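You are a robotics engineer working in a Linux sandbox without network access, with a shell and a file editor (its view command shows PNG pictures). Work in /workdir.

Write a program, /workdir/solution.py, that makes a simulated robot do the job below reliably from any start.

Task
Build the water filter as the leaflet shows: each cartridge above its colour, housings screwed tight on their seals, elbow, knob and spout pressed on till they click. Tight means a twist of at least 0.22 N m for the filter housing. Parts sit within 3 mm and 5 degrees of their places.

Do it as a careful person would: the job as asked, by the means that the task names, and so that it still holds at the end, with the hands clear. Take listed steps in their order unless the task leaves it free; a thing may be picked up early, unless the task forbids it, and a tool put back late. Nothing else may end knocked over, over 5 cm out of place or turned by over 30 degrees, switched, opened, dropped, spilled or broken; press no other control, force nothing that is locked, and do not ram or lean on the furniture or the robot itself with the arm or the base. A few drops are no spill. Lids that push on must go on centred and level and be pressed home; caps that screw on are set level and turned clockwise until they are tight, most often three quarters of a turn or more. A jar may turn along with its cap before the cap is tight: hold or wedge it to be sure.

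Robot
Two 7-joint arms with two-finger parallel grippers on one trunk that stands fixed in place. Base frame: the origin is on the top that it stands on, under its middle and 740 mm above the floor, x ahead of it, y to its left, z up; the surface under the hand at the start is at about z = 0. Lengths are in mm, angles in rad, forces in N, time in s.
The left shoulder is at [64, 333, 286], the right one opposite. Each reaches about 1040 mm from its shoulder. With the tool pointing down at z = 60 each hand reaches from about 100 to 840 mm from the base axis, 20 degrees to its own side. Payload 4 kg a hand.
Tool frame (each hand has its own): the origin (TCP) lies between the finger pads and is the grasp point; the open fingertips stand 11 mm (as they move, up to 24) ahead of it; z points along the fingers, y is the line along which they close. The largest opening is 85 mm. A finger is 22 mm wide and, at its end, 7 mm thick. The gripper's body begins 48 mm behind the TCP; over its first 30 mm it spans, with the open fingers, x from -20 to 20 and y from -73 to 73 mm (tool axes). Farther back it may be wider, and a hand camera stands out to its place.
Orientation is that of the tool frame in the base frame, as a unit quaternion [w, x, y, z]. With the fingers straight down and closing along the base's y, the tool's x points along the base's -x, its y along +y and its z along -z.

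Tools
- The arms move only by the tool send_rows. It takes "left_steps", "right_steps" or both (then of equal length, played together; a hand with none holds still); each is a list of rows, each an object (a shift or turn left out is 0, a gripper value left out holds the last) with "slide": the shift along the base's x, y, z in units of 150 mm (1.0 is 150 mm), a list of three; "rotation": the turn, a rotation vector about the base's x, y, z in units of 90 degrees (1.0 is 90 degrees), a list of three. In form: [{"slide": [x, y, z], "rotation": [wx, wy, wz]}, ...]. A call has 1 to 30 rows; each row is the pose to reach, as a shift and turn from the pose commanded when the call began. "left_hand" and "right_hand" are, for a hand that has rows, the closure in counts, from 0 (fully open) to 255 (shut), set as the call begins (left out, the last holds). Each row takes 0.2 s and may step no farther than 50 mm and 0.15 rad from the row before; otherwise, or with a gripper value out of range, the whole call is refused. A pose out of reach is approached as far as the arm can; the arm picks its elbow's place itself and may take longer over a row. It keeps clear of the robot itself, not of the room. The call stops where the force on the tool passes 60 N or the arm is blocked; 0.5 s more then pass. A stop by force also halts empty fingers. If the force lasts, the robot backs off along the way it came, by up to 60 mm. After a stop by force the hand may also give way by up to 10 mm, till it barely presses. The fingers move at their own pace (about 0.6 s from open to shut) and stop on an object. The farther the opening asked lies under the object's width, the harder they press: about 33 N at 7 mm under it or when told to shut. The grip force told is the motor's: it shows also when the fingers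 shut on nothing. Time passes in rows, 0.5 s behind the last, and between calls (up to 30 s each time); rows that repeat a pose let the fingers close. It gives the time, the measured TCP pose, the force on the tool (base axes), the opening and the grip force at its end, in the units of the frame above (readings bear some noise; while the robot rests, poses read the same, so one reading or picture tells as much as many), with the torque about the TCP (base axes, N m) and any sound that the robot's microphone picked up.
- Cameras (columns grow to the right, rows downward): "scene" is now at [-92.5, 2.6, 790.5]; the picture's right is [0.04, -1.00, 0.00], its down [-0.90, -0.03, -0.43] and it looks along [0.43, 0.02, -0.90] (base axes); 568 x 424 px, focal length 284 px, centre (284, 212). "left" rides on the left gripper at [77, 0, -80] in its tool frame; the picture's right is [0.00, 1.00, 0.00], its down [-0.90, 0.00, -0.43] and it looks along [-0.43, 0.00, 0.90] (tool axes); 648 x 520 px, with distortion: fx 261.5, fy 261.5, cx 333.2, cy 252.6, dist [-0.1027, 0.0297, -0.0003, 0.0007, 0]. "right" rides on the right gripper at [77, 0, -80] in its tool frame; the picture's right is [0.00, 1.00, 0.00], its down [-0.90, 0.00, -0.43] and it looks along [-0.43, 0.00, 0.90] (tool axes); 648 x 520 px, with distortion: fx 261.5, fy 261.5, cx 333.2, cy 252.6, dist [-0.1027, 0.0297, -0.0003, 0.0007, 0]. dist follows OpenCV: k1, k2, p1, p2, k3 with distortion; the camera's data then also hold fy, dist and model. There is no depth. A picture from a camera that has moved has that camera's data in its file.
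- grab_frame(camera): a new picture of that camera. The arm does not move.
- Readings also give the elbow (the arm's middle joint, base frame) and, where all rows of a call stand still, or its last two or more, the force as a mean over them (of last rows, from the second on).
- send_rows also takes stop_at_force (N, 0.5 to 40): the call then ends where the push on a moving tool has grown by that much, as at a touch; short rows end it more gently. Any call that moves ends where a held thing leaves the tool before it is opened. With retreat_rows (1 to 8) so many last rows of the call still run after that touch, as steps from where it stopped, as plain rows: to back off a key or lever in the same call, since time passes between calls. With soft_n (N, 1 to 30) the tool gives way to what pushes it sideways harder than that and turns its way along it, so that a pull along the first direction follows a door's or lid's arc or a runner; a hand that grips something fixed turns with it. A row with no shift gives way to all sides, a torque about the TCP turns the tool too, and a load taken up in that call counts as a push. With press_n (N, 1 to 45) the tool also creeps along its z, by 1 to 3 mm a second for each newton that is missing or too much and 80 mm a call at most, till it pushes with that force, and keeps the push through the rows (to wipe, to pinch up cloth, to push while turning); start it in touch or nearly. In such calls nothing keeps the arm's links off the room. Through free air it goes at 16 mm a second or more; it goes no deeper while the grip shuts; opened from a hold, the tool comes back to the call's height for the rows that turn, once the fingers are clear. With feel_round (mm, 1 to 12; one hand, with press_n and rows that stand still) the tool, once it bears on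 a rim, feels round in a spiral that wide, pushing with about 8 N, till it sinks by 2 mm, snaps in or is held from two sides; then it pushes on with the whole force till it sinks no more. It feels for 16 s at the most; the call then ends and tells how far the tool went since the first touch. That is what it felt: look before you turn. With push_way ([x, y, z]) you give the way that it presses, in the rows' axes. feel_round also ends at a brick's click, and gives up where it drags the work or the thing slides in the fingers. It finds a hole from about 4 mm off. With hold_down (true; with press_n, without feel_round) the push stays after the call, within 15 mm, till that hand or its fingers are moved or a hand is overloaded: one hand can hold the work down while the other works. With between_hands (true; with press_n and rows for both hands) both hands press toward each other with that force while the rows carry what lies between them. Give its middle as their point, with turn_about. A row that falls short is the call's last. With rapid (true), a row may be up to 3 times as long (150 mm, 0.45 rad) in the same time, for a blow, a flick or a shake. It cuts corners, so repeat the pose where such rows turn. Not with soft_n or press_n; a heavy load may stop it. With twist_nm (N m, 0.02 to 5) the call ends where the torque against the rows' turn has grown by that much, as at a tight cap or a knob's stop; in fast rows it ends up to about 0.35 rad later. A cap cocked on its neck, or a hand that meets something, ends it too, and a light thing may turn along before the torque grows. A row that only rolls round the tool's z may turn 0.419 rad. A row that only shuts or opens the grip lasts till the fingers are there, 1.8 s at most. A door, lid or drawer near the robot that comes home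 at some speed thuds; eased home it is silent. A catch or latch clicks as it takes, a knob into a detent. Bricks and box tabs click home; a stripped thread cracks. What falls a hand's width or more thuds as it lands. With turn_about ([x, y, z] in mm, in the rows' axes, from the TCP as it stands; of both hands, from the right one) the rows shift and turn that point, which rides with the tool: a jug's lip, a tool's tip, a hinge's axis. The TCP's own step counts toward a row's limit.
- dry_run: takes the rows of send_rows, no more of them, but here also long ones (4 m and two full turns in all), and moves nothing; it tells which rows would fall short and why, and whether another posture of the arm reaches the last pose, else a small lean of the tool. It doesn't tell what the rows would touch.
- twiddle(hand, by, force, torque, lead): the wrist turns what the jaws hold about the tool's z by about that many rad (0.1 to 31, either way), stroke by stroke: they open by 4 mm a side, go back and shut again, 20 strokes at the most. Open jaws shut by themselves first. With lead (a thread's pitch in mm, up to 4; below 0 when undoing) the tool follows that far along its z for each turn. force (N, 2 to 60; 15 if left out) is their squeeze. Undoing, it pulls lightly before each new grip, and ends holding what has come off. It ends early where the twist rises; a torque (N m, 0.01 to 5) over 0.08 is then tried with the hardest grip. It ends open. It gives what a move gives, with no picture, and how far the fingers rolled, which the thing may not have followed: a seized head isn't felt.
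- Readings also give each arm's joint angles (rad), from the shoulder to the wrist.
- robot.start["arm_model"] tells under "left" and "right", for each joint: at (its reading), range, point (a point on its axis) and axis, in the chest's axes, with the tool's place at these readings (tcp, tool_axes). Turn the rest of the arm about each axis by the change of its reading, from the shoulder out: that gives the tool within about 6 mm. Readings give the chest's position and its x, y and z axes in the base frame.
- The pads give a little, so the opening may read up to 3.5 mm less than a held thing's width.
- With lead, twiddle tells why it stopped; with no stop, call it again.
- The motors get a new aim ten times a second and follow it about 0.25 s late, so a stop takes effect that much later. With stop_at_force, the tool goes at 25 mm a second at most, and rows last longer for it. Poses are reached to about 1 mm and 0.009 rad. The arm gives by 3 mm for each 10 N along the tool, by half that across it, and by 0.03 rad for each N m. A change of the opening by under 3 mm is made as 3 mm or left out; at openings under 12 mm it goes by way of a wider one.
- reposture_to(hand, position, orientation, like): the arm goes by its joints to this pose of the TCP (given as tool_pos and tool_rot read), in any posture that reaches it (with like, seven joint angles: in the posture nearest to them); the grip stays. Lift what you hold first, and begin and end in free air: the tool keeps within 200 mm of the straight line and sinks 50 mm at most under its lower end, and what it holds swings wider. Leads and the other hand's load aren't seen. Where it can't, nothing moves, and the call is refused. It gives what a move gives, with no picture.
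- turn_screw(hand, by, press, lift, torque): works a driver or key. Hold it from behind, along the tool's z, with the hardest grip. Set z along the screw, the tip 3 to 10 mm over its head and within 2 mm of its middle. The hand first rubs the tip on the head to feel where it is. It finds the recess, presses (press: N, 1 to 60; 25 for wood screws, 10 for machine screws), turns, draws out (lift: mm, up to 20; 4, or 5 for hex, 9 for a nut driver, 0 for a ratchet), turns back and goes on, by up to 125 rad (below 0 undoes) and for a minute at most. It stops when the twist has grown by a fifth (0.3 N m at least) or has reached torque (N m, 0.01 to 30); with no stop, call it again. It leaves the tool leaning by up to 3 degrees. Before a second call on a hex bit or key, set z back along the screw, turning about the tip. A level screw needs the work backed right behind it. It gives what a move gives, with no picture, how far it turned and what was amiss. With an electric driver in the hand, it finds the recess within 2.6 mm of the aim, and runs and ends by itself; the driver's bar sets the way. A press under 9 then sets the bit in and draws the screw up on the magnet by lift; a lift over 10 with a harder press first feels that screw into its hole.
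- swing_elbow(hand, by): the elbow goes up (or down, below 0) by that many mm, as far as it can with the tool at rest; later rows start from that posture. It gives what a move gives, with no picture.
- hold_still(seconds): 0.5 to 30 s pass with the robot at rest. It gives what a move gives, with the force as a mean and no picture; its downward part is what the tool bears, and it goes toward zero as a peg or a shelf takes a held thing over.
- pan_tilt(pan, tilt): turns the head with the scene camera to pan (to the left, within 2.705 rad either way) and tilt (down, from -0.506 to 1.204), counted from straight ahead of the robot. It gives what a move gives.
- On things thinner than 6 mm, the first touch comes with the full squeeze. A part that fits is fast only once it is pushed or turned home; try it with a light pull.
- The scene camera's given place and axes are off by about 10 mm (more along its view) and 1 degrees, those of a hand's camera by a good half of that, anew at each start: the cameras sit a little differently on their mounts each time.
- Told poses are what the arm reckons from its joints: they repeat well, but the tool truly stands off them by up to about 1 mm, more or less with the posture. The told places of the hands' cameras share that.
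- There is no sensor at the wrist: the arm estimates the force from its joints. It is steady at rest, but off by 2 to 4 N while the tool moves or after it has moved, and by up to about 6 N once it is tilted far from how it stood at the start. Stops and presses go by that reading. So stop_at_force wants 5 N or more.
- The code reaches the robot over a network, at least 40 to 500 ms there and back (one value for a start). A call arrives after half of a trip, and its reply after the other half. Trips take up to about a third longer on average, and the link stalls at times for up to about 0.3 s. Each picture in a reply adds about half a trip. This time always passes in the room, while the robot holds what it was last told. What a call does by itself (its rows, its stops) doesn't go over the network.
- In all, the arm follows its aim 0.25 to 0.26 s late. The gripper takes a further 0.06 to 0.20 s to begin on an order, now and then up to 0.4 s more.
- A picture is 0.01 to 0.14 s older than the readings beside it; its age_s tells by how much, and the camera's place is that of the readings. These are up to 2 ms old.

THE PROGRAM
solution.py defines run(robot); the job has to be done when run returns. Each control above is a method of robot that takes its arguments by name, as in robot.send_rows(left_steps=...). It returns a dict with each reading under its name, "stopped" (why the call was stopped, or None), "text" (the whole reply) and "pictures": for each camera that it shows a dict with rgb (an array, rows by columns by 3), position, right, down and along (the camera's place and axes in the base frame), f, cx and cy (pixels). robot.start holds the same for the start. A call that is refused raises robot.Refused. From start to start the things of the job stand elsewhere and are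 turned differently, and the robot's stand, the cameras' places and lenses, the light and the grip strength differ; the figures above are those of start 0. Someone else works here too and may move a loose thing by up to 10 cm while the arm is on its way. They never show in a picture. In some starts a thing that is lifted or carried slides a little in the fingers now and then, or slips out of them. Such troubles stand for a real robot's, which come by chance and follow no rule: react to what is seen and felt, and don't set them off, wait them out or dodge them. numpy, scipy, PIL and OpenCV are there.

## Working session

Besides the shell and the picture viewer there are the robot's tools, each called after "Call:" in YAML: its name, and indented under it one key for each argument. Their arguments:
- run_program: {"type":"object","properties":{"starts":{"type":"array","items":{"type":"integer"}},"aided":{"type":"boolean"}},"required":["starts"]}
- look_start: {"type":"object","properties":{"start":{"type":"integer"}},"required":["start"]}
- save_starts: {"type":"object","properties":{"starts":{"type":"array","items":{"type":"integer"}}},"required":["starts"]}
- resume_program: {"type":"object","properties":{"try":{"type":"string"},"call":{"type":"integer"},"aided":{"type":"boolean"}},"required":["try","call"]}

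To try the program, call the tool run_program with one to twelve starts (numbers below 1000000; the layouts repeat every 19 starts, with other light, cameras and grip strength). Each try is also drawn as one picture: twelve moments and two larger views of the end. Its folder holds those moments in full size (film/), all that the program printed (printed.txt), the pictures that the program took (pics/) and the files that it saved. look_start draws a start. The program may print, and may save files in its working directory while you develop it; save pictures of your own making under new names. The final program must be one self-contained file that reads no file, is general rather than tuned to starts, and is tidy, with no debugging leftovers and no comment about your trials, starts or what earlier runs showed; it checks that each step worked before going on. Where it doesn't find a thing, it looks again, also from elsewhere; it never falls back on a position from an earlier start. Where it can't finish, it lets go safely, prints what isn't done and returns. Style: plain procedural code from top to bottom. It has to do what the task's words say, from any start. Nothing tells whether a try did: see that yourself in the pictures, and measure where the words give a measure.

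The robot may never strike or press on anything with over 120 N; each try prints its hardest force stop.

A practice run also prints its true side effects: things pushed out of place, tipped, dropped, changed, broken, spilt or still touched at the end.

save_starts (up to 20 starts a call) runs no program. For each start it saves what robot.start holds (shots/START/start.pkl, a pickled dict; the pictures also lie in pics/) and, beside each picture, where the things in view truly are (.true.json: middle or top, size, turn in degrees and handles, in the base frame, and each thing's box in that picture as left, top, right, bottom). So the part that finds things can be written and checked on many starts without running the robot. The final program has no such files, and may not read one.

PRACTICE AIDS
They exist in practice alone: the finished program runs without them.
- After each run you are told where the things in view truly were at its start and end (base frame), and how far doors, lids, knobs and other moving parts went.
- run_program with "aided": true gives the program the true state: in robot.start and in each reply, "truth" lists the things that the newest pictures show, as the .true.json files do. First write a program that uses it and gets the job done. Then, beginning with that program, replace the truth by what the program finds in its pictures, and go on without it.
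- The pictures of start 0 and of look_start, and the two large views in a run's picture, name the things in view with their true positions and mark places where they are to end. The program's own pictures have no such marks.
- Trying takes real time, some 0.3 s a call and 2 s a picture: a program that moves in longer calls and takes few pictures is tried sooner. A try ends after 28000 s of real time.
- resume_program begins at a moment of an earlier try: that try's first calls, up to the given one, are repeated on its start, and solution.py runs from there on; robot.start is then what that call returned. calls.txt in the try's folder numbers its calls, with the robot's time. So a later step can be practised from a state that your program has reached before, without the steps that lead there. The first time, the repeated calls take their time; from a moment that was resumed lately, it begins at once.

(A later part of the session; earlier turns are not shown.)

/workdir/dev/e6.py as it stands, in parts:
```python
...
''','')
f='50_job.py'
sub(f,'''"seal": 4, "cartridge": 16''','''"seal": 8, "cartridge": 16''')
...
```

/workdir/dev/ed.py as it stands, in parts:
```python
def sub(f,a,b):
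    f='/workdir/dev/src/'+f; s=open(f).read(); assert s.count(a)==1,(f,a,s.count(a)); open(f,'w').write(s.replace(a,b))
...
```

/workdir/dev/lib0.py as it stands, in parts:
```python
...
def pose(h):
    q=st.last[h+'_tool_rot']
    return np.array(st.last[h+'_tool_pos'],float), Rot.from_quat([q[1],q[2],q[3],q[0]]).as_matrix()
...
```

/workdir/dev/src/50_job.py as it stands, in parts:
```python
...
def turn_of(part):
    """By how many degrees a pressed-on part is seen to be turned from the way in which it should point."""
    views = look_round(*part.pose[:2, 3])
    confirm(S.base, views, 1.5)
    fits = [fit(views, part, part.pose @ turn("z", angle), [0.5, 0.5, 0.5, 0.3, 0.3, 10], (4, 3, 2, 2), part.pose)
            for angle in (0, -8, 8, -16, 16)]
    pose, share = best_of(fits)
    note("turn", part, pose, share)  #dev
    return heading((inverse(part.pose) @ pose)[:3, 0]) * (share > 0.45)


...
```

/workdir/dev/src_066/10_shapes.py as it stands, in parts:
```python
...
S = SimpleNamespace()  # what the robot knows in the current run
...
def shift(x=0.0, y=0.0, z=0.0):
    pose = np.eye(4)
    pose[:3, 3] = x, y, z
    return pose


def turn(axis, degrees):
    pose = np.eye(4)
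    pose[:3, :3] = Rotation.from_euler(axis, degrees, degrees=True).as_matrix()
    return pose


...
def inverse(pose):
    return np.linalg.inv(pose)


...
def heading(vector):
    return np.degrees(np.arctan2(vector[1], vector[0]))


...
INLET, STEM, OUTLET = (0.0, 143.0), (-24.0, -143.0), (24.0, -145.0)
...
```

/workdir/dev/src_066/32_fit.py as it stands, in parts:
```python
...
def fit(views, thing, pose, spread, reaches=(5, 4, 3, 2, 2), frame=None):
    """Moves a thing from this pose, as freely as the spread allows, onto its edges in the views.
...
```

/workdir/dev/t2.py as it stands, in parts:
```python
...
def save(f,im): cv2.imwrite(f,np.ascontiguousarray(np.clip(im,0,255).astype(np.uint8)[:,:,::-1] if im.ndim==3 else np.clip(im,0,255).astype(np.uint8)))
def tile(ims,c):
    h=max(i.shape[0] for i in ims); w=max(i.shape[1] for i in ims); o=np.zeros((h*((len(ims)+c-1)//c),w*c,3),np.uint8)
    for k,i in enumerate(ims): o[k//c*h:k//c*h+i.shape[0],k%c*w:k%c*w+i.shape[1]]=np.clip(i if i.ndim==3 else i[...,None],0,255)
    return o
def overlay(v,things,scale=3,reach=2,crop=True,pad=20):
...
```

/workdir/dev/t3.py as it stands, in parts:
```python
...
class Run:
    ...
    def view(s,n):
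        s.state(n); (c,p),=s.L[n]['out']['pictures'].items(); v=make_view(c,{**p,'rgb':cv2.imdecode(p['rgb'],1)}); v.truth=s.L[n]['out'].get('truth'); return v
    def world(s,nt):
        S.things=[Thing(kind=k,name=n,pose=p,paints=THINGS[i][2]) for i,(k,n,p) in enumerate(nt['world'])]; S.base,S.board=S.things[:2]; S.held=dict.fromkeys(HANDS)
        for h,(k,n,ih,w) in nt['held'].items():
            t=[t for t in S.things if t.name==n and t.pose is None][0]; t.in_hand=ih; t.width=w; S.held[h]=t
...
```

```bash
cd /workdir; tail -8 /tmp/o1.txt; grep -n -E "turn |seated (spout|elbow)|confirm filter base" runs/066_start139/dbg.txt | tail -12; cat dev/chk.py; python dev/chk.py 066; ls runs/066_start139
```

```text
065_start126 1201 spout old 43.6 new 1.7 stem moved 31.2 [('held 33 prior', np.float32(0.41)), ('SLID', np.float64(0.54))] 5.9s
065_start126 1202 spout old 43.6 new 1.7 stem moved 31.2 [('held 33 prior', np.float32(0.52))] 6.2s
065_start126 1203 spout old 43.6 new 1.7 stem moved 31.2 [('held 33 prior', np.float32(0.52))] 6.1s
065_start126 1204 spout old 43.6 new 1.7 stem moved 31.2 [('held 33 prior', np.float32(0.5))] 6.0s
065_start128 877 spout old 0.8 new 0.7 stem moved 1.2 [('held 33 prior', np.float32(0.64)), ('SLID', np.float64(0.73))] 2.5s
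065_start128 895 spout old 0.9 new 1.5 stem moved 1.2 [('held 33 prior', np.float32(0.71))] 3.3s
065_start128 898 spout old 1.2 new 1.7 stem moved 1.2 [('held 33 prior', np.float32(0.74))] 4.0s
065_start130 1158 spout old 1.4 new 1.2 stem moved 1.2 [('held 33 prior', np.float32(0.58))] 4.5s
352: 890 p890 1774.5 confirm filter base 0.91 at 363.9,108.4,25.1 tilt 0.0 yaw -0.1 | err -1.1,-1.6,0.1 true tilt 0 yaw -90.0
354: 893 p893 1780.4 confirm filter base 0.94 at 363.5,108.2,25.1 tilt 0.0 yaw -0.3 | err -1.5,-1.8,0.1 true tilt 0 yaw -90.0
357: 939 p939 1855.0 confirm filter base 0.83 at 364.6,109.9,25.1 tilt 0.0 yaw -0.1 | err -0.4,-0.1,0.1 true tilt 0 yaw -90.0
358: 939 p939 1855.0 turn elbow 0.83 at 356.0,252.8,57.6 tilt 0.0 yaw -179.1 | err 0.0,-0.2,0.6 true tilt 0 yaw -89.0
359: 940 p940 1855.0 confirm filter base 0.00 at 364.6,109.9,25.1 tilt 0.0 yaw -0.1 | err -0.4,-0.1,0.1 true tilt 0 yaw -90.0
361: 965 p965 1894.5 seated elbow 0.00 at 356.4,252.8,57.0 tilt 0.0 yaw -180.0 | err 0.4,-0.2,0.0 true tilt 0 yaw -89.0
382:1033 p1033 2049.2 confirm filter base 0.78 at 364.8,108.4,25.1 tilt 0.0 yaw 0.1 | err -0.2,-1.6,0.1 true tilt 0 yaw -90.0
384:1036 p1036 2058.6 confirm filter base 0.75 at 364.7,110.7,25.1 tilt 0.0 yaw 0.0 | err -0.3,0.7,0.1 true tilt 0 yaw -90.0
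389:1081 p1081 2131.9 confirm filter base 0.80 at 365.0,109.2,25.1 tilt 0.0 yaw 0.0 | err -0.0,-0.8,0.1 true tilt 0 yaw -90.0
390:1081 p1081 2131.9 turn spout 0.78 at 366.1,-36.7,101.9 tilt 0.1 yaw -178.7 | err -0.9,0.3,0.9 true tilt 0 yaw -86.0
391:1082 p1082 2131.9 confirm filter base 0.71 at 363.2,109.5,25.1 tilt 0.0 yaw 0.6 | err -1.8,-0.5,0.1 true tilt 0 yaw -90.0
392:1082 p1082 2131.9 seated spout 0.00 at 366.2,-35.5,101.1 tilt 0.0 yaw -179.4 | err -0.8,1.5,0.1 true tilt 0 yaw -86.0
import sys,pickle,glob,re,collections
import numpy as np
from types import SimpleNamespace
for d in sorted(glob.glob(f'/workdir/runs/{sys.argv[1]}_start*')):
    try: L=pickle.load(open(d+'/log.pkl','rb')); N=pickle.load(open(d+'/notes.pkl','rb'))
    except Exception as e: print(d,e); continue
    wall=N['wall']; gap=1e9; at=None; st=collections.Counter(); heard=collections.Counter(); odd=[]; maxF=0
    for i,c in enumerate(L):
        o=c['out']
        if not o: st['REFUSED '+c.get('err','')[:40]]+=1; continue
        if 'left_elbow' in o and wall-o['left_elbow'][1]<gap: gap,at=wall-o['left_elbow'][1],i
        if o.get('stopped'): st[c['name'][:7]+':'+re.sub(r'[\d.]+','#',str(o['stopped']))[:46]]+=1
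        if o.get('heard'): heard[o['heard']]+=1
        t=o.get('text','')
        for w in ('leant','lean','blocked','hardest','ram','thud','crack'):
            if re.search(r'\b'+w,t): odd.append((i,w))
        for h in('left','right'):
            if h+'_contact_force' in o: maxF=max(maxF,np.linalg.norm(o[h+'_contact_force']))
    print(d[-12:],'elbow gap %.0f @%d maxF %.0f'%(gap,at,maxF),dict(heard),odd[:6]); print('     ',dict(st))
066_start136 elbow gap 195 @600 maxF 21 {'snap': 3} []
      {'twiddle:the twist at the wrist rose to the torque aske': 3, 'send_ro:stopped in row # (left hand): the force on the': 4, 'send_ro:stopped in row # (left hand): it sank and bear': 1}
066_start137 elbow gap 113 @84 maxF 31 {'snap': 3} []
      {'send_ro:stopped in row # (left hand): the force on the': 2, 'send_ro:stopped in row # (left hand): it sank and bear': 1, 'send_ro:stopped in row # (right hand): the force on th': 3, 'twiddle:the twist at the wrist rose to the torque aske': 3, 'send_ro:stopped in row # (right hand): it sank and bea': 1}
066_start138 elbow gap 106 @473 maxF 30 {'snap': 3} []
      {'send_ro:stopped in row # (left hand): the force on the': 3, 'twiddle:the twist at the wrist rose to the torque aske': 3, 'send_ro:stopped in row # (left hand): it sank and bear': 1, 'send_ro:stopped in row # (right hand): the force on th': 1}
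066_start139 elbow gap 133 @117 maxF 28 {'snap': 3} []
      {'send_ro:stopped in row # (left hand): the force on the': 3, 'twiddle:the twist at the wrist rose to the torque aske': 3, 'send_ro:stopped in row # (right hand): the force on th': 3, 'send_ro:stopped in row # (left hand): it sank and bear': 1, 'send_ro:stopped in row # (right hand): it sank and bea': 2}
066_start140 elbow gap 94 @878 maxF 41 {'snap': 3} []
      {'send_ro:stopped in row # (left hand): the force on the': 4, 'send_ro:stopped in row # (left hand): it sank and bear': 2, 'twiddle:the twist at the wrist rose to the torque aske': 3, 'send_ro:stopped in row # (right hand): the force on th': 2, 'send_ro:stopped in row # (right hand): it sank and bea': 1}
066_start141 elbow gap 109 @79 maxF 28 {'snap': 3} []
      {'send_ro:stopped in row # (left hand): the held thing l': 1, 'send_ro:stopped in row # (right hand): the force on th': 2, 'twiddle:the twist at the wrist rose to the torque aske': 3, 'send_ro:stopped in row # (left hand): the force on the': 1, 'send_ro:stopped in row # (right hand): the held thing ': 1}
066_start142 elbow gap 125 @334 maxF 27 {'snap': 4, 'pop': 1} []
      {'send_ro:stopped in row # (left hand): the force on the': 1, 'twiddle:the twist at the wrist rose to the torque aske': 3, 'send_ro:stopped in row # (right hand): the force on th': 2, 'send_ro:stopped in row # (right hand): it sank and bea': 2}
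066_start143 elbow gap 127 @884 maxF 22 {'snap': 3} []
      {'send_ro:stopped in row # (left hand): the force on the': 4, 'send_ro:stopped in row # (left hand): it sank and bear': 2, 'twiddle:the twist at the wrist rose to the torque aske': 3, 'send_ro:stopped in row # (right hand): the force on th': 1, 'send_ro:stopped in row # (right hand): it sank and bea': 1}
066_start144 elbow gap 125 @119 maxF 25 {'snap': 3} []
      {'send_ro:stopped in row # (right hand): the force on th': 1, 'twiddle:the twist at the wrist rose to the torque aske': 3, 'repostu:stopped (left hand): the held thing left the t': 1}
066_start145 elbow gap 208 @458 maxF 23 {'snap': 3} []
      {'send_ro:stopped in row # (left hand): the force on the': 4, 'send_ro:stopped in row # (left hand): it sank and bear': 2, 'twiddle:the twist at the wrist rose to the torque aske': 3}
066_start146 elbow gap 147 @82 maxF 14 {} []
      {'send_ro:stopped in row # (left hand): the held thing l': 1}
066_start147 elbow gap 116 @591 maxF 29 {'snap': 3} []
      {'send_ro:stopped in row # (left hand): the held thing l': 2, 'send_ro:stopped in row # (left hand): the force on the': 6, 'twiddle:the twist at the wrist rose to the torque aske': 3, 'send_ro:stopped in row # (right hand): the force on th': 1, 'send_ro:stopped in row # (left hand): it sank and bear': 1}
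calls.txt
dbg.txt
film
film.png
log.pkl
notes.pkl
pics
printed.txt
solution.py
```

```bash
cd /workdir; grep -h -E " turn (spout|elbow)" runs/06[56]_start*/dbg.txt runs/055_*/dbg.txt| awk '{y=$11; if(y>0)y-=360; printf "%s %s meas %.1f true %.0f err %s\n",$5,$6,y+180,$NF+90,$14}' | sort -s -k1,1 | column -c 200; grep -n "def look_round" -A22 dev/src/*.py; cd dev; cat > /tmp/v.py <<'E'
exec(open('/workdir/dev/t3.py').read())
r=Run('066_start139')
nt=[n for n in r.notes if n['text']=='turn' and n['kind']=='spout'][0]
P=[p for p in r.pics if p<=nt['pic']][-4:]; print(P,[r.L[p]['args'] if 'args' in r.L[p] else r.L[p].keys() for p in P])
r.world(nt); t=[t for t in S.things if t.kind=='spout'][0]; t.pose=nt['pose']
ims=[overlay(r.view(p),[t],4) for p in P]
save('/tmp/a.png',tile(ims,4))
E
python /tmp/v.py
```

```text
dev/src/36_survey.py:191:def look_round(x, y):
dev/src/36_survey.py-192-    """Views of a place on the table, from above and aslant from three sides."""
dev/src/36_survey.py-193-    views = look_down(hands_for(y), x, y, 330)
dev/src/36_survey.py-194-    for side in (0, 120, 240):
dev/src/36_survey.py-195-        views += look_aslant(hands_for(y), shift(x, y, 20) @ turn("z", side), 290, (0, 25, -25), (30, 22, 14))
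dev/src/36_survey.py-196-    return views
dev/src/36_survey.py-197-
dev/src/36_survey.py-198-
dev/src/36_survey.py-199-def relocate(thing):
dev/src/36_survey.py-200-    """Finds the base or the board again after it has shifted, and tells whether that worked."""
dev/src/36_survey.py-201-    views = look_round(*thing.pose[:2, 3])
dev/src/36_survey.py-202-    starts = [thing.pose] + poses_on_table(views, thing, 0.5)
dev/src/36_survey.py-203-    fits = [fit(views, thing, best_slide(views, thing, pose, 8, 40), play_of(thing, pose, 3)) for pose in starts]
dev/src/36_survey.py-204-    pose, share = best_of(fits)
dev/src/36_survey.py-205-    note("relocate", thing, pose, share)  #dev
dev/src/36_survey.py-206-    if share > 0.45:
dev/src/36_survey.py-207-        settle(thing, pose)
dev/src/36_survey.py-208-    return share > 0.45
dev/src/36_survey.py-209-
dev/src/36_survey.py-210-
dev/src/36_survey.py-211-def check_loose_things(views):
dev/src/36_survey.py-212-    """Measures anew what these views show of the loose things; a part that has gone is marked as lost."""
dev/src/36_survey.py-213-    for thing in S.things:
[1051, 1064, 1073, 1081] [{'camera': 'right'}, {'camera': 'right'}, {'camera': 'right'}, {'camera': 'right'}]bash: column: command not found
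```

View /tmp/a.png

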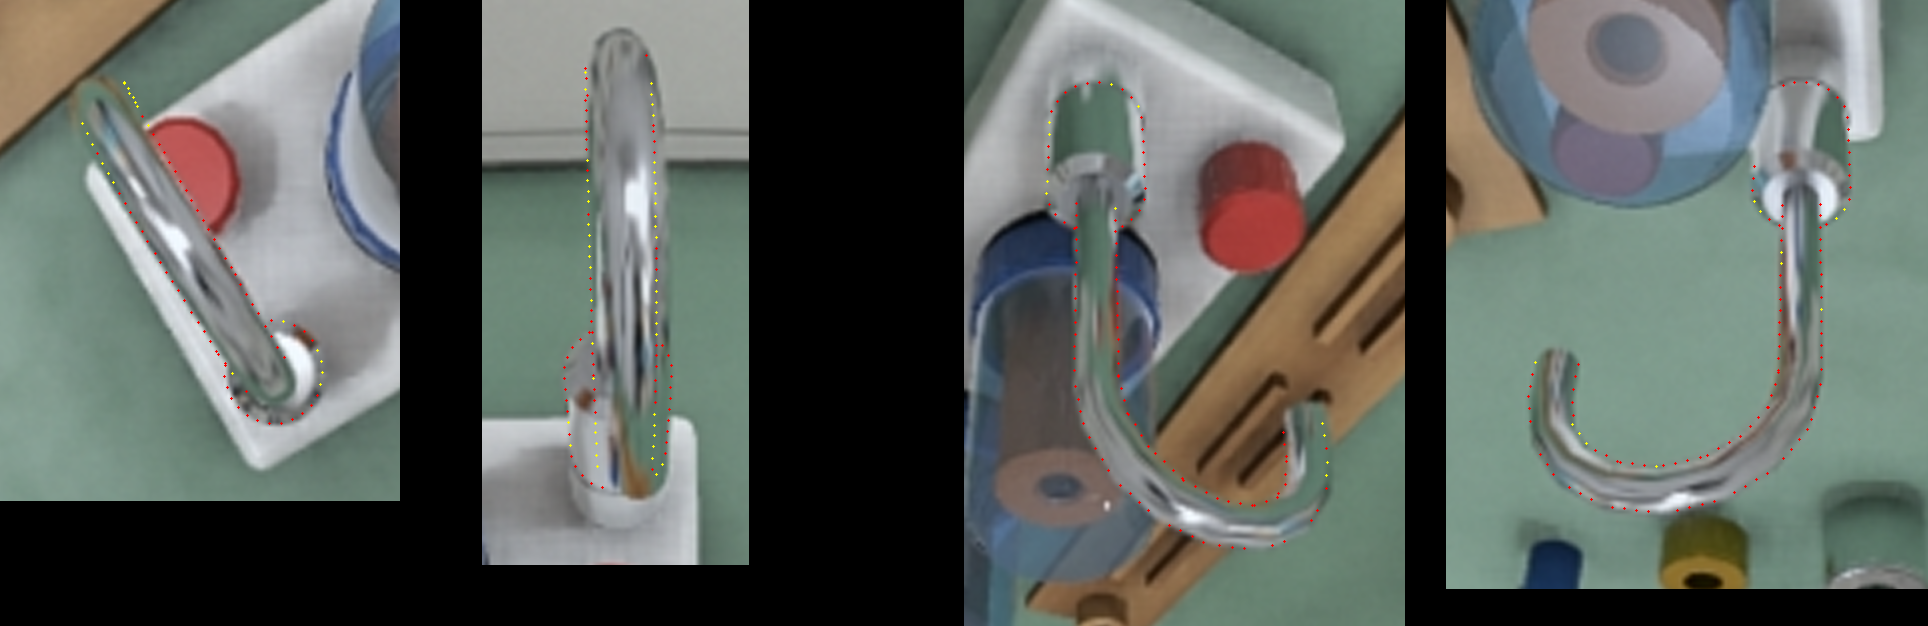

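```bash
cd /workdir/dev; cat > a9.py <<'E'
import sys,time
exec(open('/workdir/dev/t3.py').read())
TN={'elbow':'inlet elbow','spout':'swivel spout'}
for name in sys.argv[1:]:
    r=Run(name)
    for nt in r.notes:
        if nt['text']!='turn': continue
        P=[p for p in r.pics if p<=nt['pic']][-4:]; r.world(nt); t=[t for t in S.things if t.kind==nt['kind']][0]
        V=[r.view(p) for p in P]
        tr=[u for v in V for u in v.truth or [] if u['name']==TN[t.kind]][-1]
        seat=S.base.pose@shift(*(INLET if t.kind=='elbow' else OUTLET),36)@turn('z',180)
        out=[]
        for a in (0,-4,4,-8,8):
            p,s=fit(V,t,t.pose@turn('z',a),[.5,.5,.5,.3,.3,10],(4,3,2,2),t.pose); out.append('%.1f:%.2f'%(heading((inverse(t.pose)@p)[:3,0]),s))
        out2=[]
        for a in range(-6,7,2):
            p,s=fit(V,t,t.pose@turn('z',a),[.5,.5,.5,.3,.3,.01],(2,2),t.pose); out2.append('%.2f'%s)
        print(name,t.kind,'true',{k:v for k,v in tr.items() if 'turn' in k},'base yaw %.1f'%heading(S.base.pose[:3,0]),'meas %.1f'%heading((inverse(t.pose)@nt['pose'])[:3,0]),out,' '.join(out2),flush=True)
E
(timeout 560 python a9.py $(ls ../runs | grep -E '^(065)_') > /tmp/o1.txt 2>&1 &) ; timeout 550 python a9.py $(ls ../runs | grep -E '^(066)_') > /tmp/o2.txt 2>&1; sleep 10; cat /tmp/o1.txt /tmp/o2.txt | sort -s -k2,2
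```

```text
:0.64', '-6.0:0.83', '9.1:0.59'] 0.83 0.75 0.72 0.66 0.61 0.65 0.54
046_start14 775 elbow old 0.7 new 1.6 stem moved 1.2 [('held 1 prior', np.float32(0.93))] 0.2s
046_start14 844 spout old 1.1 new 1.5 stem moved 1.7 [('held 33 prior', np.float32(0.32)), ('SLID', np.float64(0.78))] 5.0s
065_start124 elbow true {} base yaw 0.1 meas -0.1 ['0.1:0.78', '0.0:0.78', '0.2:0.78', '-0.1:0.78', '0.3:0.78'] 0.57 0.71 0.78 0.78 0.77 0.70 0.62
065_start125 elbow true {} base yaw -0.2 meas 0.5 ['0.3:0.82', '0.2:0.81', '0.3:0.81', '0.1:0.82', '0.5:0.82'] 0.67 0.74 0.79 0.80 0.82 0.76 0.68
065_start126 elbow true {} base yaw -0.3 meas 1.8 ['1.5:0.88', '1.4:0.88', '1.6:0.88', '1.4:0.88', '1.7:0.88'] 0.63 0.71 0.81 0.87 0.88 0.85 0.76
065_start127 elbow true {} base yaw -0.2 meas 2.0 ['2.2:0.74', '2.2:0.75', '2.5:0.73', '2.0:0.74', '2.5:0.73'] 0.51 0.56 0.70 0.73 0.73 0.73 0.70
065_start128 elbow true {} base yaw -0.1 meas -0.3 ['-0.3:0.80', '-0.4:0.79', '-0.1:0.78', '-0.6:0.80', '-0.1:0.79'] 0.67 0.75 0.81 0.81 0.81 0.76 0.69
065_start129 elbow true {} base yaw -0.5 meas -0.5 ['-0.7:0.86', '-0.7:0.85', '-0.6:0.86', '-0.9:0.85', '-0.5:0.87'] 0.73 0.83 0.84 0.88 0.85 0.73 0.65
065_start130 elbow true {} base yaw -1.0 meas -4.3 ['-3.9:0.71', '-4.1:0.73', '-3.6:0.70', '-4.3:0.73', '10.1:0.50'] 0.66 0.72 0.67 0.58 0.53 0.49 0.46
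065_start130 elbow true {} base yaw -0.8 meas -0.5 ['-0.5:0.73', '-0.8:0.70', '-0.4:0.71', '-1.4:0.69', '-0.4:0.71'] 0.59 0.65 0.66 0.72 0.69 0.51 0.52
065_start133 elbow true {} base yaw -0.1 meas -0.1 ['-0.6:0.75', '-0.7:0.75', '-0.3:0.76', '-0.6:0.75', '-0.1:0.77'] 0.61 0.73 0.72 0.75 0.77 0.73 0.64
065_start134 elbow true {} base yaw 0.2 meas 0.9 ['0.7:0.79', '0.6:0.80', '0.9:0.79', '0.6:0.78', '0.9:0.80'] 0.63 0.70 0.77 0.81 0.84 0.80 0.72
065_start135 elbow true {} base yaw -0.7 meas 2.6 ['3.0:0.81', '2.9:0.81', '3.2:0.80', '2.6:0.83', '3.2:0.81'] 0.62 0.67 0.72 0.77 0.81 0.81 0.76
065_start135 elbow true {} base yaw -0.6 meas 1.2 ['1.1:0.92', '1.0:0.91', '1.2:0.91', '0.9:0.92', '1.2:0.92'] 0.70 0.75 0.83 0.88 0.90 0.83 0.72
066_start136 elbow true {} base yaw -0.1 meas -0.2 ['-0.2:0.85', '-0.4:0.86', '-0.1:0.86', '-0.4:0.84', '0.0:0.83'] 0.71 0.81 0.89 0.83 0.82 0.78 0.69
066_start137 elbow true {} base yaw -0.3 meas 1.1 ['1.3:0.77', '1.2:0.78', '1.4:0.78', '1.1:0.79', '1.5:0.78'] 0.65 0.66 0.75 0.78 0.79 0.75 0.65
066_start138 elbow true {} base yaw -0.3 meas 1.5 ['1.5:0.79', '1.6:0.79', '1.6:0.80', '1.4:0.79', '1.6:0.79'] 0.59 0.61 0.70 0.77 0.81 0.77 0.70
066_start139 elbow true {} base yaw -0.1 meas 1.0 ['1.0:0.83', '1.0:0.82', '1.1:0.83', '1.0:0.83', '1.2:0.83'] 0.63 0.72 0.82 0.82 0.81 0.82 0.75
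066_start140 elbow true {} base yaw -0.0 meas 1.0 ['0.9:0.88', '0.8:0.88', '0.9:0.87', '0.7:0.88', '1.0:0.88'] 0.66 0.78 0.86 0.87 0.89 0.82 0.76
066_start141 elbow true {} base yaw -0.1 meas 1.0 ['1.2:0.77', '1.1:0.77', '1.3:0.77', '1.0:0.78', '1.4:0.77'] 0.51 0.65 0.78 0.78 0.76 0.75 0.70
066_start142 elbow true {} base yaw 0.6 meas 0.9 ['0.9:0.75', '0.9:0.74', '1.1:0.74', '0.8:0.74', '1.2:0.74'] 0.55 0.64 0.68 0.73 0.75 0.73 0.70
066_start143 elbow true {} base yaw 0.1 meas -0.1 ['0.2:0.84', '0.1:0.85', '0.2:0.85', '-0.1:0.85', '0.3:0.85'] 0.62 0.76 0.83 0.85 0.85 0.77 0.68
066_start144 elbow true {} base yaw -0.2 meas 0.3 ['0.5:0.71', '0.3:0.73', '0.6:0.73', '0.3:0.75', '0.9:0.71'] 0.66 0.71 0.72 0.75 0.74 0.68 0.62
066_start145 elbow true {} base yaw 0.0 meas 0.6 ['0.6:0.78', '0.5:0.77', '0.7:0.76', '0.4:0.77', '0.8:0.77'] 0.57 0.74 0.79 0.78 0.77 0.73 0.64
066_start147 elbow true {} base yaw -0.3 meas -0.9 ['-1.3:0.70', '-1.4:0.70', '-1.2:0.70', '-1.5:0.70', '-1.2:0.70'] 0.64 0.69 0.70 0.71 0.73 0.62 0.54
065_start124 spout true {} base yaw 0.2 meas 0.9 ['0.9:0.82', '-6.1:0.67', '1.3:0.82', '-9.1:0.63', '6.4:0.73'] 0.59 0.63 0.66 0.78 0.79 0.80 0.73
065_start125 spout true {} base yaw -0.1 meas -1.5 ['-1.5:0.79', '-1.7:0.81', '5.1:0.70', '-5.9:0.64', '9.0:0.67'] 0.67 0.66 0.80 0.80 0.69 0.67 0.64
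065_start127 spout true {} base yaw -0.1 meas -1.0 ['-1.0:0.88', '-4.5:0.72', '4.4:0.73', '-6.9:0.72', '7.0:0.72'] 0.74 0.71 0.88 0.86 0.76 0.73 0.72
065_start128 spout true {} base yaw 0.2 meas -1.1 ['-1.1:0.72', '-4.6:0.72', '2.5:0.71', '-6.8:0.69', '9.5:0.64'] 0.70 0.70 0.71 0.73 0.70 0.69 0.62
065_start129 spout true {} base yaw -0.6 meas 2.0 ['2.0:0.86', '-2.8:0.68', '2.0:0.86', '-7.6:0.66', '9.5:0.69'] 0.65 0.66 0.70 0.79 0.85 0.81 0.69
065_start130 spout true {} base yaw 0.2 meas -0.4 ['-0.4:0.81', '-4.4:0.66', '-0.2:0.79', '-8.8:0.67', '7.3:0.60'055_start111 775 elbow old 4.8 new 3.065_start131 elbow true {} base yaw 0.2 meas -0.3 ['-0.5:0.78', '-0.6:0.78', '-0.5:0.78', '-0.7:0.78', '-0.3:0.80'] 0.68 0.75 0.77 0.81 0.80 0.70 0.60
065_start131 spout true {} base y046_start14 772 elbow old 1.0 new 1.8 stem moved 1.2 [('held 1 prior', np.float32(0.74)), ('SLID', np.float64(0.92))] 0.2s
065_start132 spout true {} base yaw 0.2 meas 0.7 ['0.7:0.86', '-3.2:0.66', '0.7:0.85', '-8.7:0.63', '9.5:0.62'] 0.59 0.65 0.68 0.84 0.81 0.73 0.64
065_start133 spout true {} base yaw -0.0 meas -2.1 ['-2.1:0.88', '-2.1:0.88', '4.2:0.67', '-8.3:0.70', '7.7:0.68'] 0.76 0.79 0.88 0.84 0.71 0.66 0.67
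065_start135 spout true {} base yaw -0.5 meas -0.0 ['-0.0:0.87', '-3.3:0.73', '1.7:0.79', '-6.5:0.69', '7.4:0.73'] 0.69 0.72 0.79 0.85 0.79 0.75 0.73
066_start136 spout true {} base yaw -0.2 meas 1.3 ['1.3:0.89', '-3.6:0.77', '1.4:0.89', '-8.3:0.72', '8.9:0.70'] 0.75 0.77 0.78 0.86 0.88 0.75 0.70
066_start137 spout true {} base yaw -0.1 meas -0.5 ['-0.5:0.81', '-0.6:0.83', '5.5:0.66', '-7.1:0.64', '8.2:0.66'] 0.64 0.69 0.76 0.80 0.75 0.64 0.58
066_start138 spout true {} base yaw -0.2 meas -0.1 ['-0.1:0.81', '-0.7:0.79', '2.1:0.77', '-6.7:0.67', '6.9:0.65'] 0.69 0.71 0.75 0.81 0.78 0.65 0.66
066_start139 spout true {} base yaw 0.0 meas 1.3 ['1.3:0.78', '-3.1:0.69', '3.9:0.86', '-9.4:0.59', '8.6:0.66'] 0.55 0.65 0.65 0.72 0.82 0.85 0.71
066_start140 spout true {} base yaw 0.1 meas 0.2 ['0.2:0.84', '-4.0:0.69', '1.7:0.81', '-8.4:0.61', '7.8:0.68'] 0.65 0.67 0.74 0.85 0.82 0.68 0.69
066_start141 spout true {} base yaw 0.2 meas 0.4 ['0.4:0.86', '-3.1:0.74', '2.4:0.80', '-7.5:0.70', '8.5:0.70'] 0.71 0.73 0.79 0.86 0.79 0.70 0.68
066_start142 spout true {} base yaw 0.7 meas 2.7 ['2.7:0.84', '-2.6:0.62', '2.6:0.83', '-6.7:0.58', '8.0:0.68'] 0.59 0.61 0.66 0.74 0.81 0.75 0.64
066_start142 spout true {} base yaw 0.7 meas 0.2 ['0.2:0.84', '-0.3:0.83', '3.8:0.69', '-7.6:0.61', '8.3:0.65'] 0.59 0.70 0.76 0.84 0.77 0.66 0.62
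066_start143 spout true {} base yaw 0.2 meas -0.3 ['-0.3:0.82', '-2.9:0.64', '5.1:0.63', '-8.8:0.58', '7.6:0.58'] 0.62 0.66 0.77 0.83 0.71 0.60 0.62
066_start144 spout true {} base yaw 0.1 meas 0.5 ['0.5:0.78', '-2.4:0.63', '5.3:0.67', '-7.8:0.58', '8.6:0.60'] 0.62 0.60 0.66 0.76 0.73 0.61 0.64
066_start145 spout true {} base yaw 0.1 meas -0.6 ['-0.6:0.81', '-4.8:0.70', '1.4:0.74', '-7.9:0.59', '9.0:0.57'] 0.65 0.68 0.75 0.82 0.75 0.65 0.59
066_start147 spout true {} base yaw -0.3 meas 1.4 ['1.4:0.85', '-2.1:0.68', '1.6:0.82', '-8.1:0.62', '8.6:0.65'] 0.62 0.63 0.68 0.78 0.81 0.73 0.64
```

```bash
cd /workdir/dev; cat > /tmp/e.py <<'E'
from ed import *
f='50_job.py'
sub(f,'''            for angle in (0, -8, 8, -16, 16)]''','''            for angle in range(-20, 21, 2)]''')
E
PYTHONPATH=. python /tmp/e.py; ls x*.py; grep -l "steps_of_job" x*.py; cat x8.py; diff -r src_066 src | head -120
```

```text
x1.py
x2.py
x3.py
x4.py
x5.py
x6.py
x7.py
x8.py
x2.py
x4.py
x7.py
exec(open('/workdir/dev/resume.py').read())
FROM=('052_start10',989)
def body():
    h='left'; S.clicked=True; S.hand=h; part=S.things[-1]
    N=pickle.load(open('/workdir/runs/052_start10/notes.pkl','rb'))['notes']; L=pickle.load(open('/workdir/runs/052_start10/log.pkl','rb'))
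    _,_,part.in_hand,part.width=[t for t in N if t['n']==938][-1]['held'][h]; part.looks=part.in_hand
    joints=np.array(L[943]['out']['left_joint angles'])
    turn_back(h,part,6.1,joints); a=turn_of(part); print(a)
    good=part.pose; part.pose=good@turn('z',-7); turn_back(h,part,a+7,joints); part.pose=good; a=turn_of(part); print(a)
    turn_back(h,part,a,joints); a=turn_of(part); print(a)
diff -r src_066/40_plan.py src/40_plan.py
11c11
<              for lean, bite, cost in ((0, 2.2, 0), (20, 3, 0), (30, 3.2, 1.5))],
---
>              for lean, bite, cost in ((0, 2.2, 0), (20, 3.7, 0), (30, 3.7, 1.5))],
diff -r src_066/50_job.py src/50_job.py
53a54
>     thing.sighting = view, tool
84a86,90
> def share_held(view, tool, thing, looks):
>     """The share of a held part's outline that lies on edges, if it sits so in the tool's frame."""
>     return fit([view], thing, tool @ looks, np.full(6, 0.01), (2,))[1]
> 
> 
92c98
<     unmoved = fit([view], thing, tool @ thing.looks, np.full(6, 0.01), (2,))[1]
---
>     unmoved = share_held(view, tool, thing, thing.looks)
103c109,113
<     if share > max(unmoved + 0.08, 0.3 + 0.012 * apart(thing.kind, looks, thing.looks)):
---
>     slip = apart(thing.kind, looks, thing.looks)
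>     if slip > 3 and thing.kind != "housing":  # a pose that suits the earlier picture too comes of glints, not of a slip
>         if share_held(*thing.sighting, thing, looks) > share_held(*thing.sighting, thing, thing.looks) - 0.1:
>             return
>     if share > max(unmoved + 0.08, 0.3 + 0.012 * slip):
105c115
<         view.held = [(thing, tool @ looks)]
---
>         thing.sighting, view.held = (view, tool), [(thing, tool @ looks)]
260a271,282
> def pat_flat(hand, seal, pose, share):
>     """Pats a seal that is seen round its neck at this pose, unless it lies flat, and checks that it then does."""
>     for pats_left in (2, 1, 0):
>         if share > 0.6 and middle_of("seal", pose)[2] < DECK + 5.3:
>             return
>         if share > 0.4 and pats_left:
>             pat(hand, seal, heading(-pose[:3, 2]))
>             pose, share = seal_as_it_lies(hand, seal)
>     lose(seal)
>     raise Setback("the seal does not lie flat round its neck")
> 
> 
262,263c284
<     """Hooks the seal's far side over the neck, draws it snug, levels it and lets it drop.
<     If it then hangs askew, pats it down."""
---
>     """Hooks the seal's far side over the neck, draws it snug, levels it and lets it drop."""
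273,281c294
<     for pats_left in range(4, -1, -1):
<         pose, share = seal_as_it_lies(hand, seal)
<         if share > 0.6 and middle_of("seal", pose)[2] < DECK + 7:
<             return
<         if share < 0.4 or not pats_left:
<             break
<         pat(hand, seal, heading(-pose[:3, 2]))
<     lose(seal)
<     raise Setback("the seal does not lie flat round its neck")
---
>     pat_flat(hand, seal, *seal_as_it_lies(hand, seal))
377c390
<             for angle in (0, -8, 8, -16, 16)]
---
>             for angle in range(-20, 21, 2)]
442c455
<     """Whether one of these seals lies flat round the neck already."""
---
>     """Whether one of these seals has fallen round the neck. It is patted flat, unless it hangs high enough to grip."""
445,447c458,463
<         if part.kind == "seal" and apart("seal", part.pose, S.base.pose @ seat) < 4:
<             part.seat, part.pose = seat, S.base.pose @ seat
<             return True
---
>         pose = part.pose
>         if part.kind == "seal" and apart("seal", pose, S.base.pose @ seat) < 15:
>             if angle_between(pose[:3, 2], UP) < 19 or not picks_of(part, pose):
>                 part.seat, part.pose = seat, S.base.pose @ seat
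>                 pat_flat(S.hand, part, pose, 1)
>                 return True
530c546
<     pose = in_hand = looks = taken_at = width = seat = last_seen = None
---
>     pose = in_hand = looks = sighting = taken_at = width = seat = last_seen = None
```

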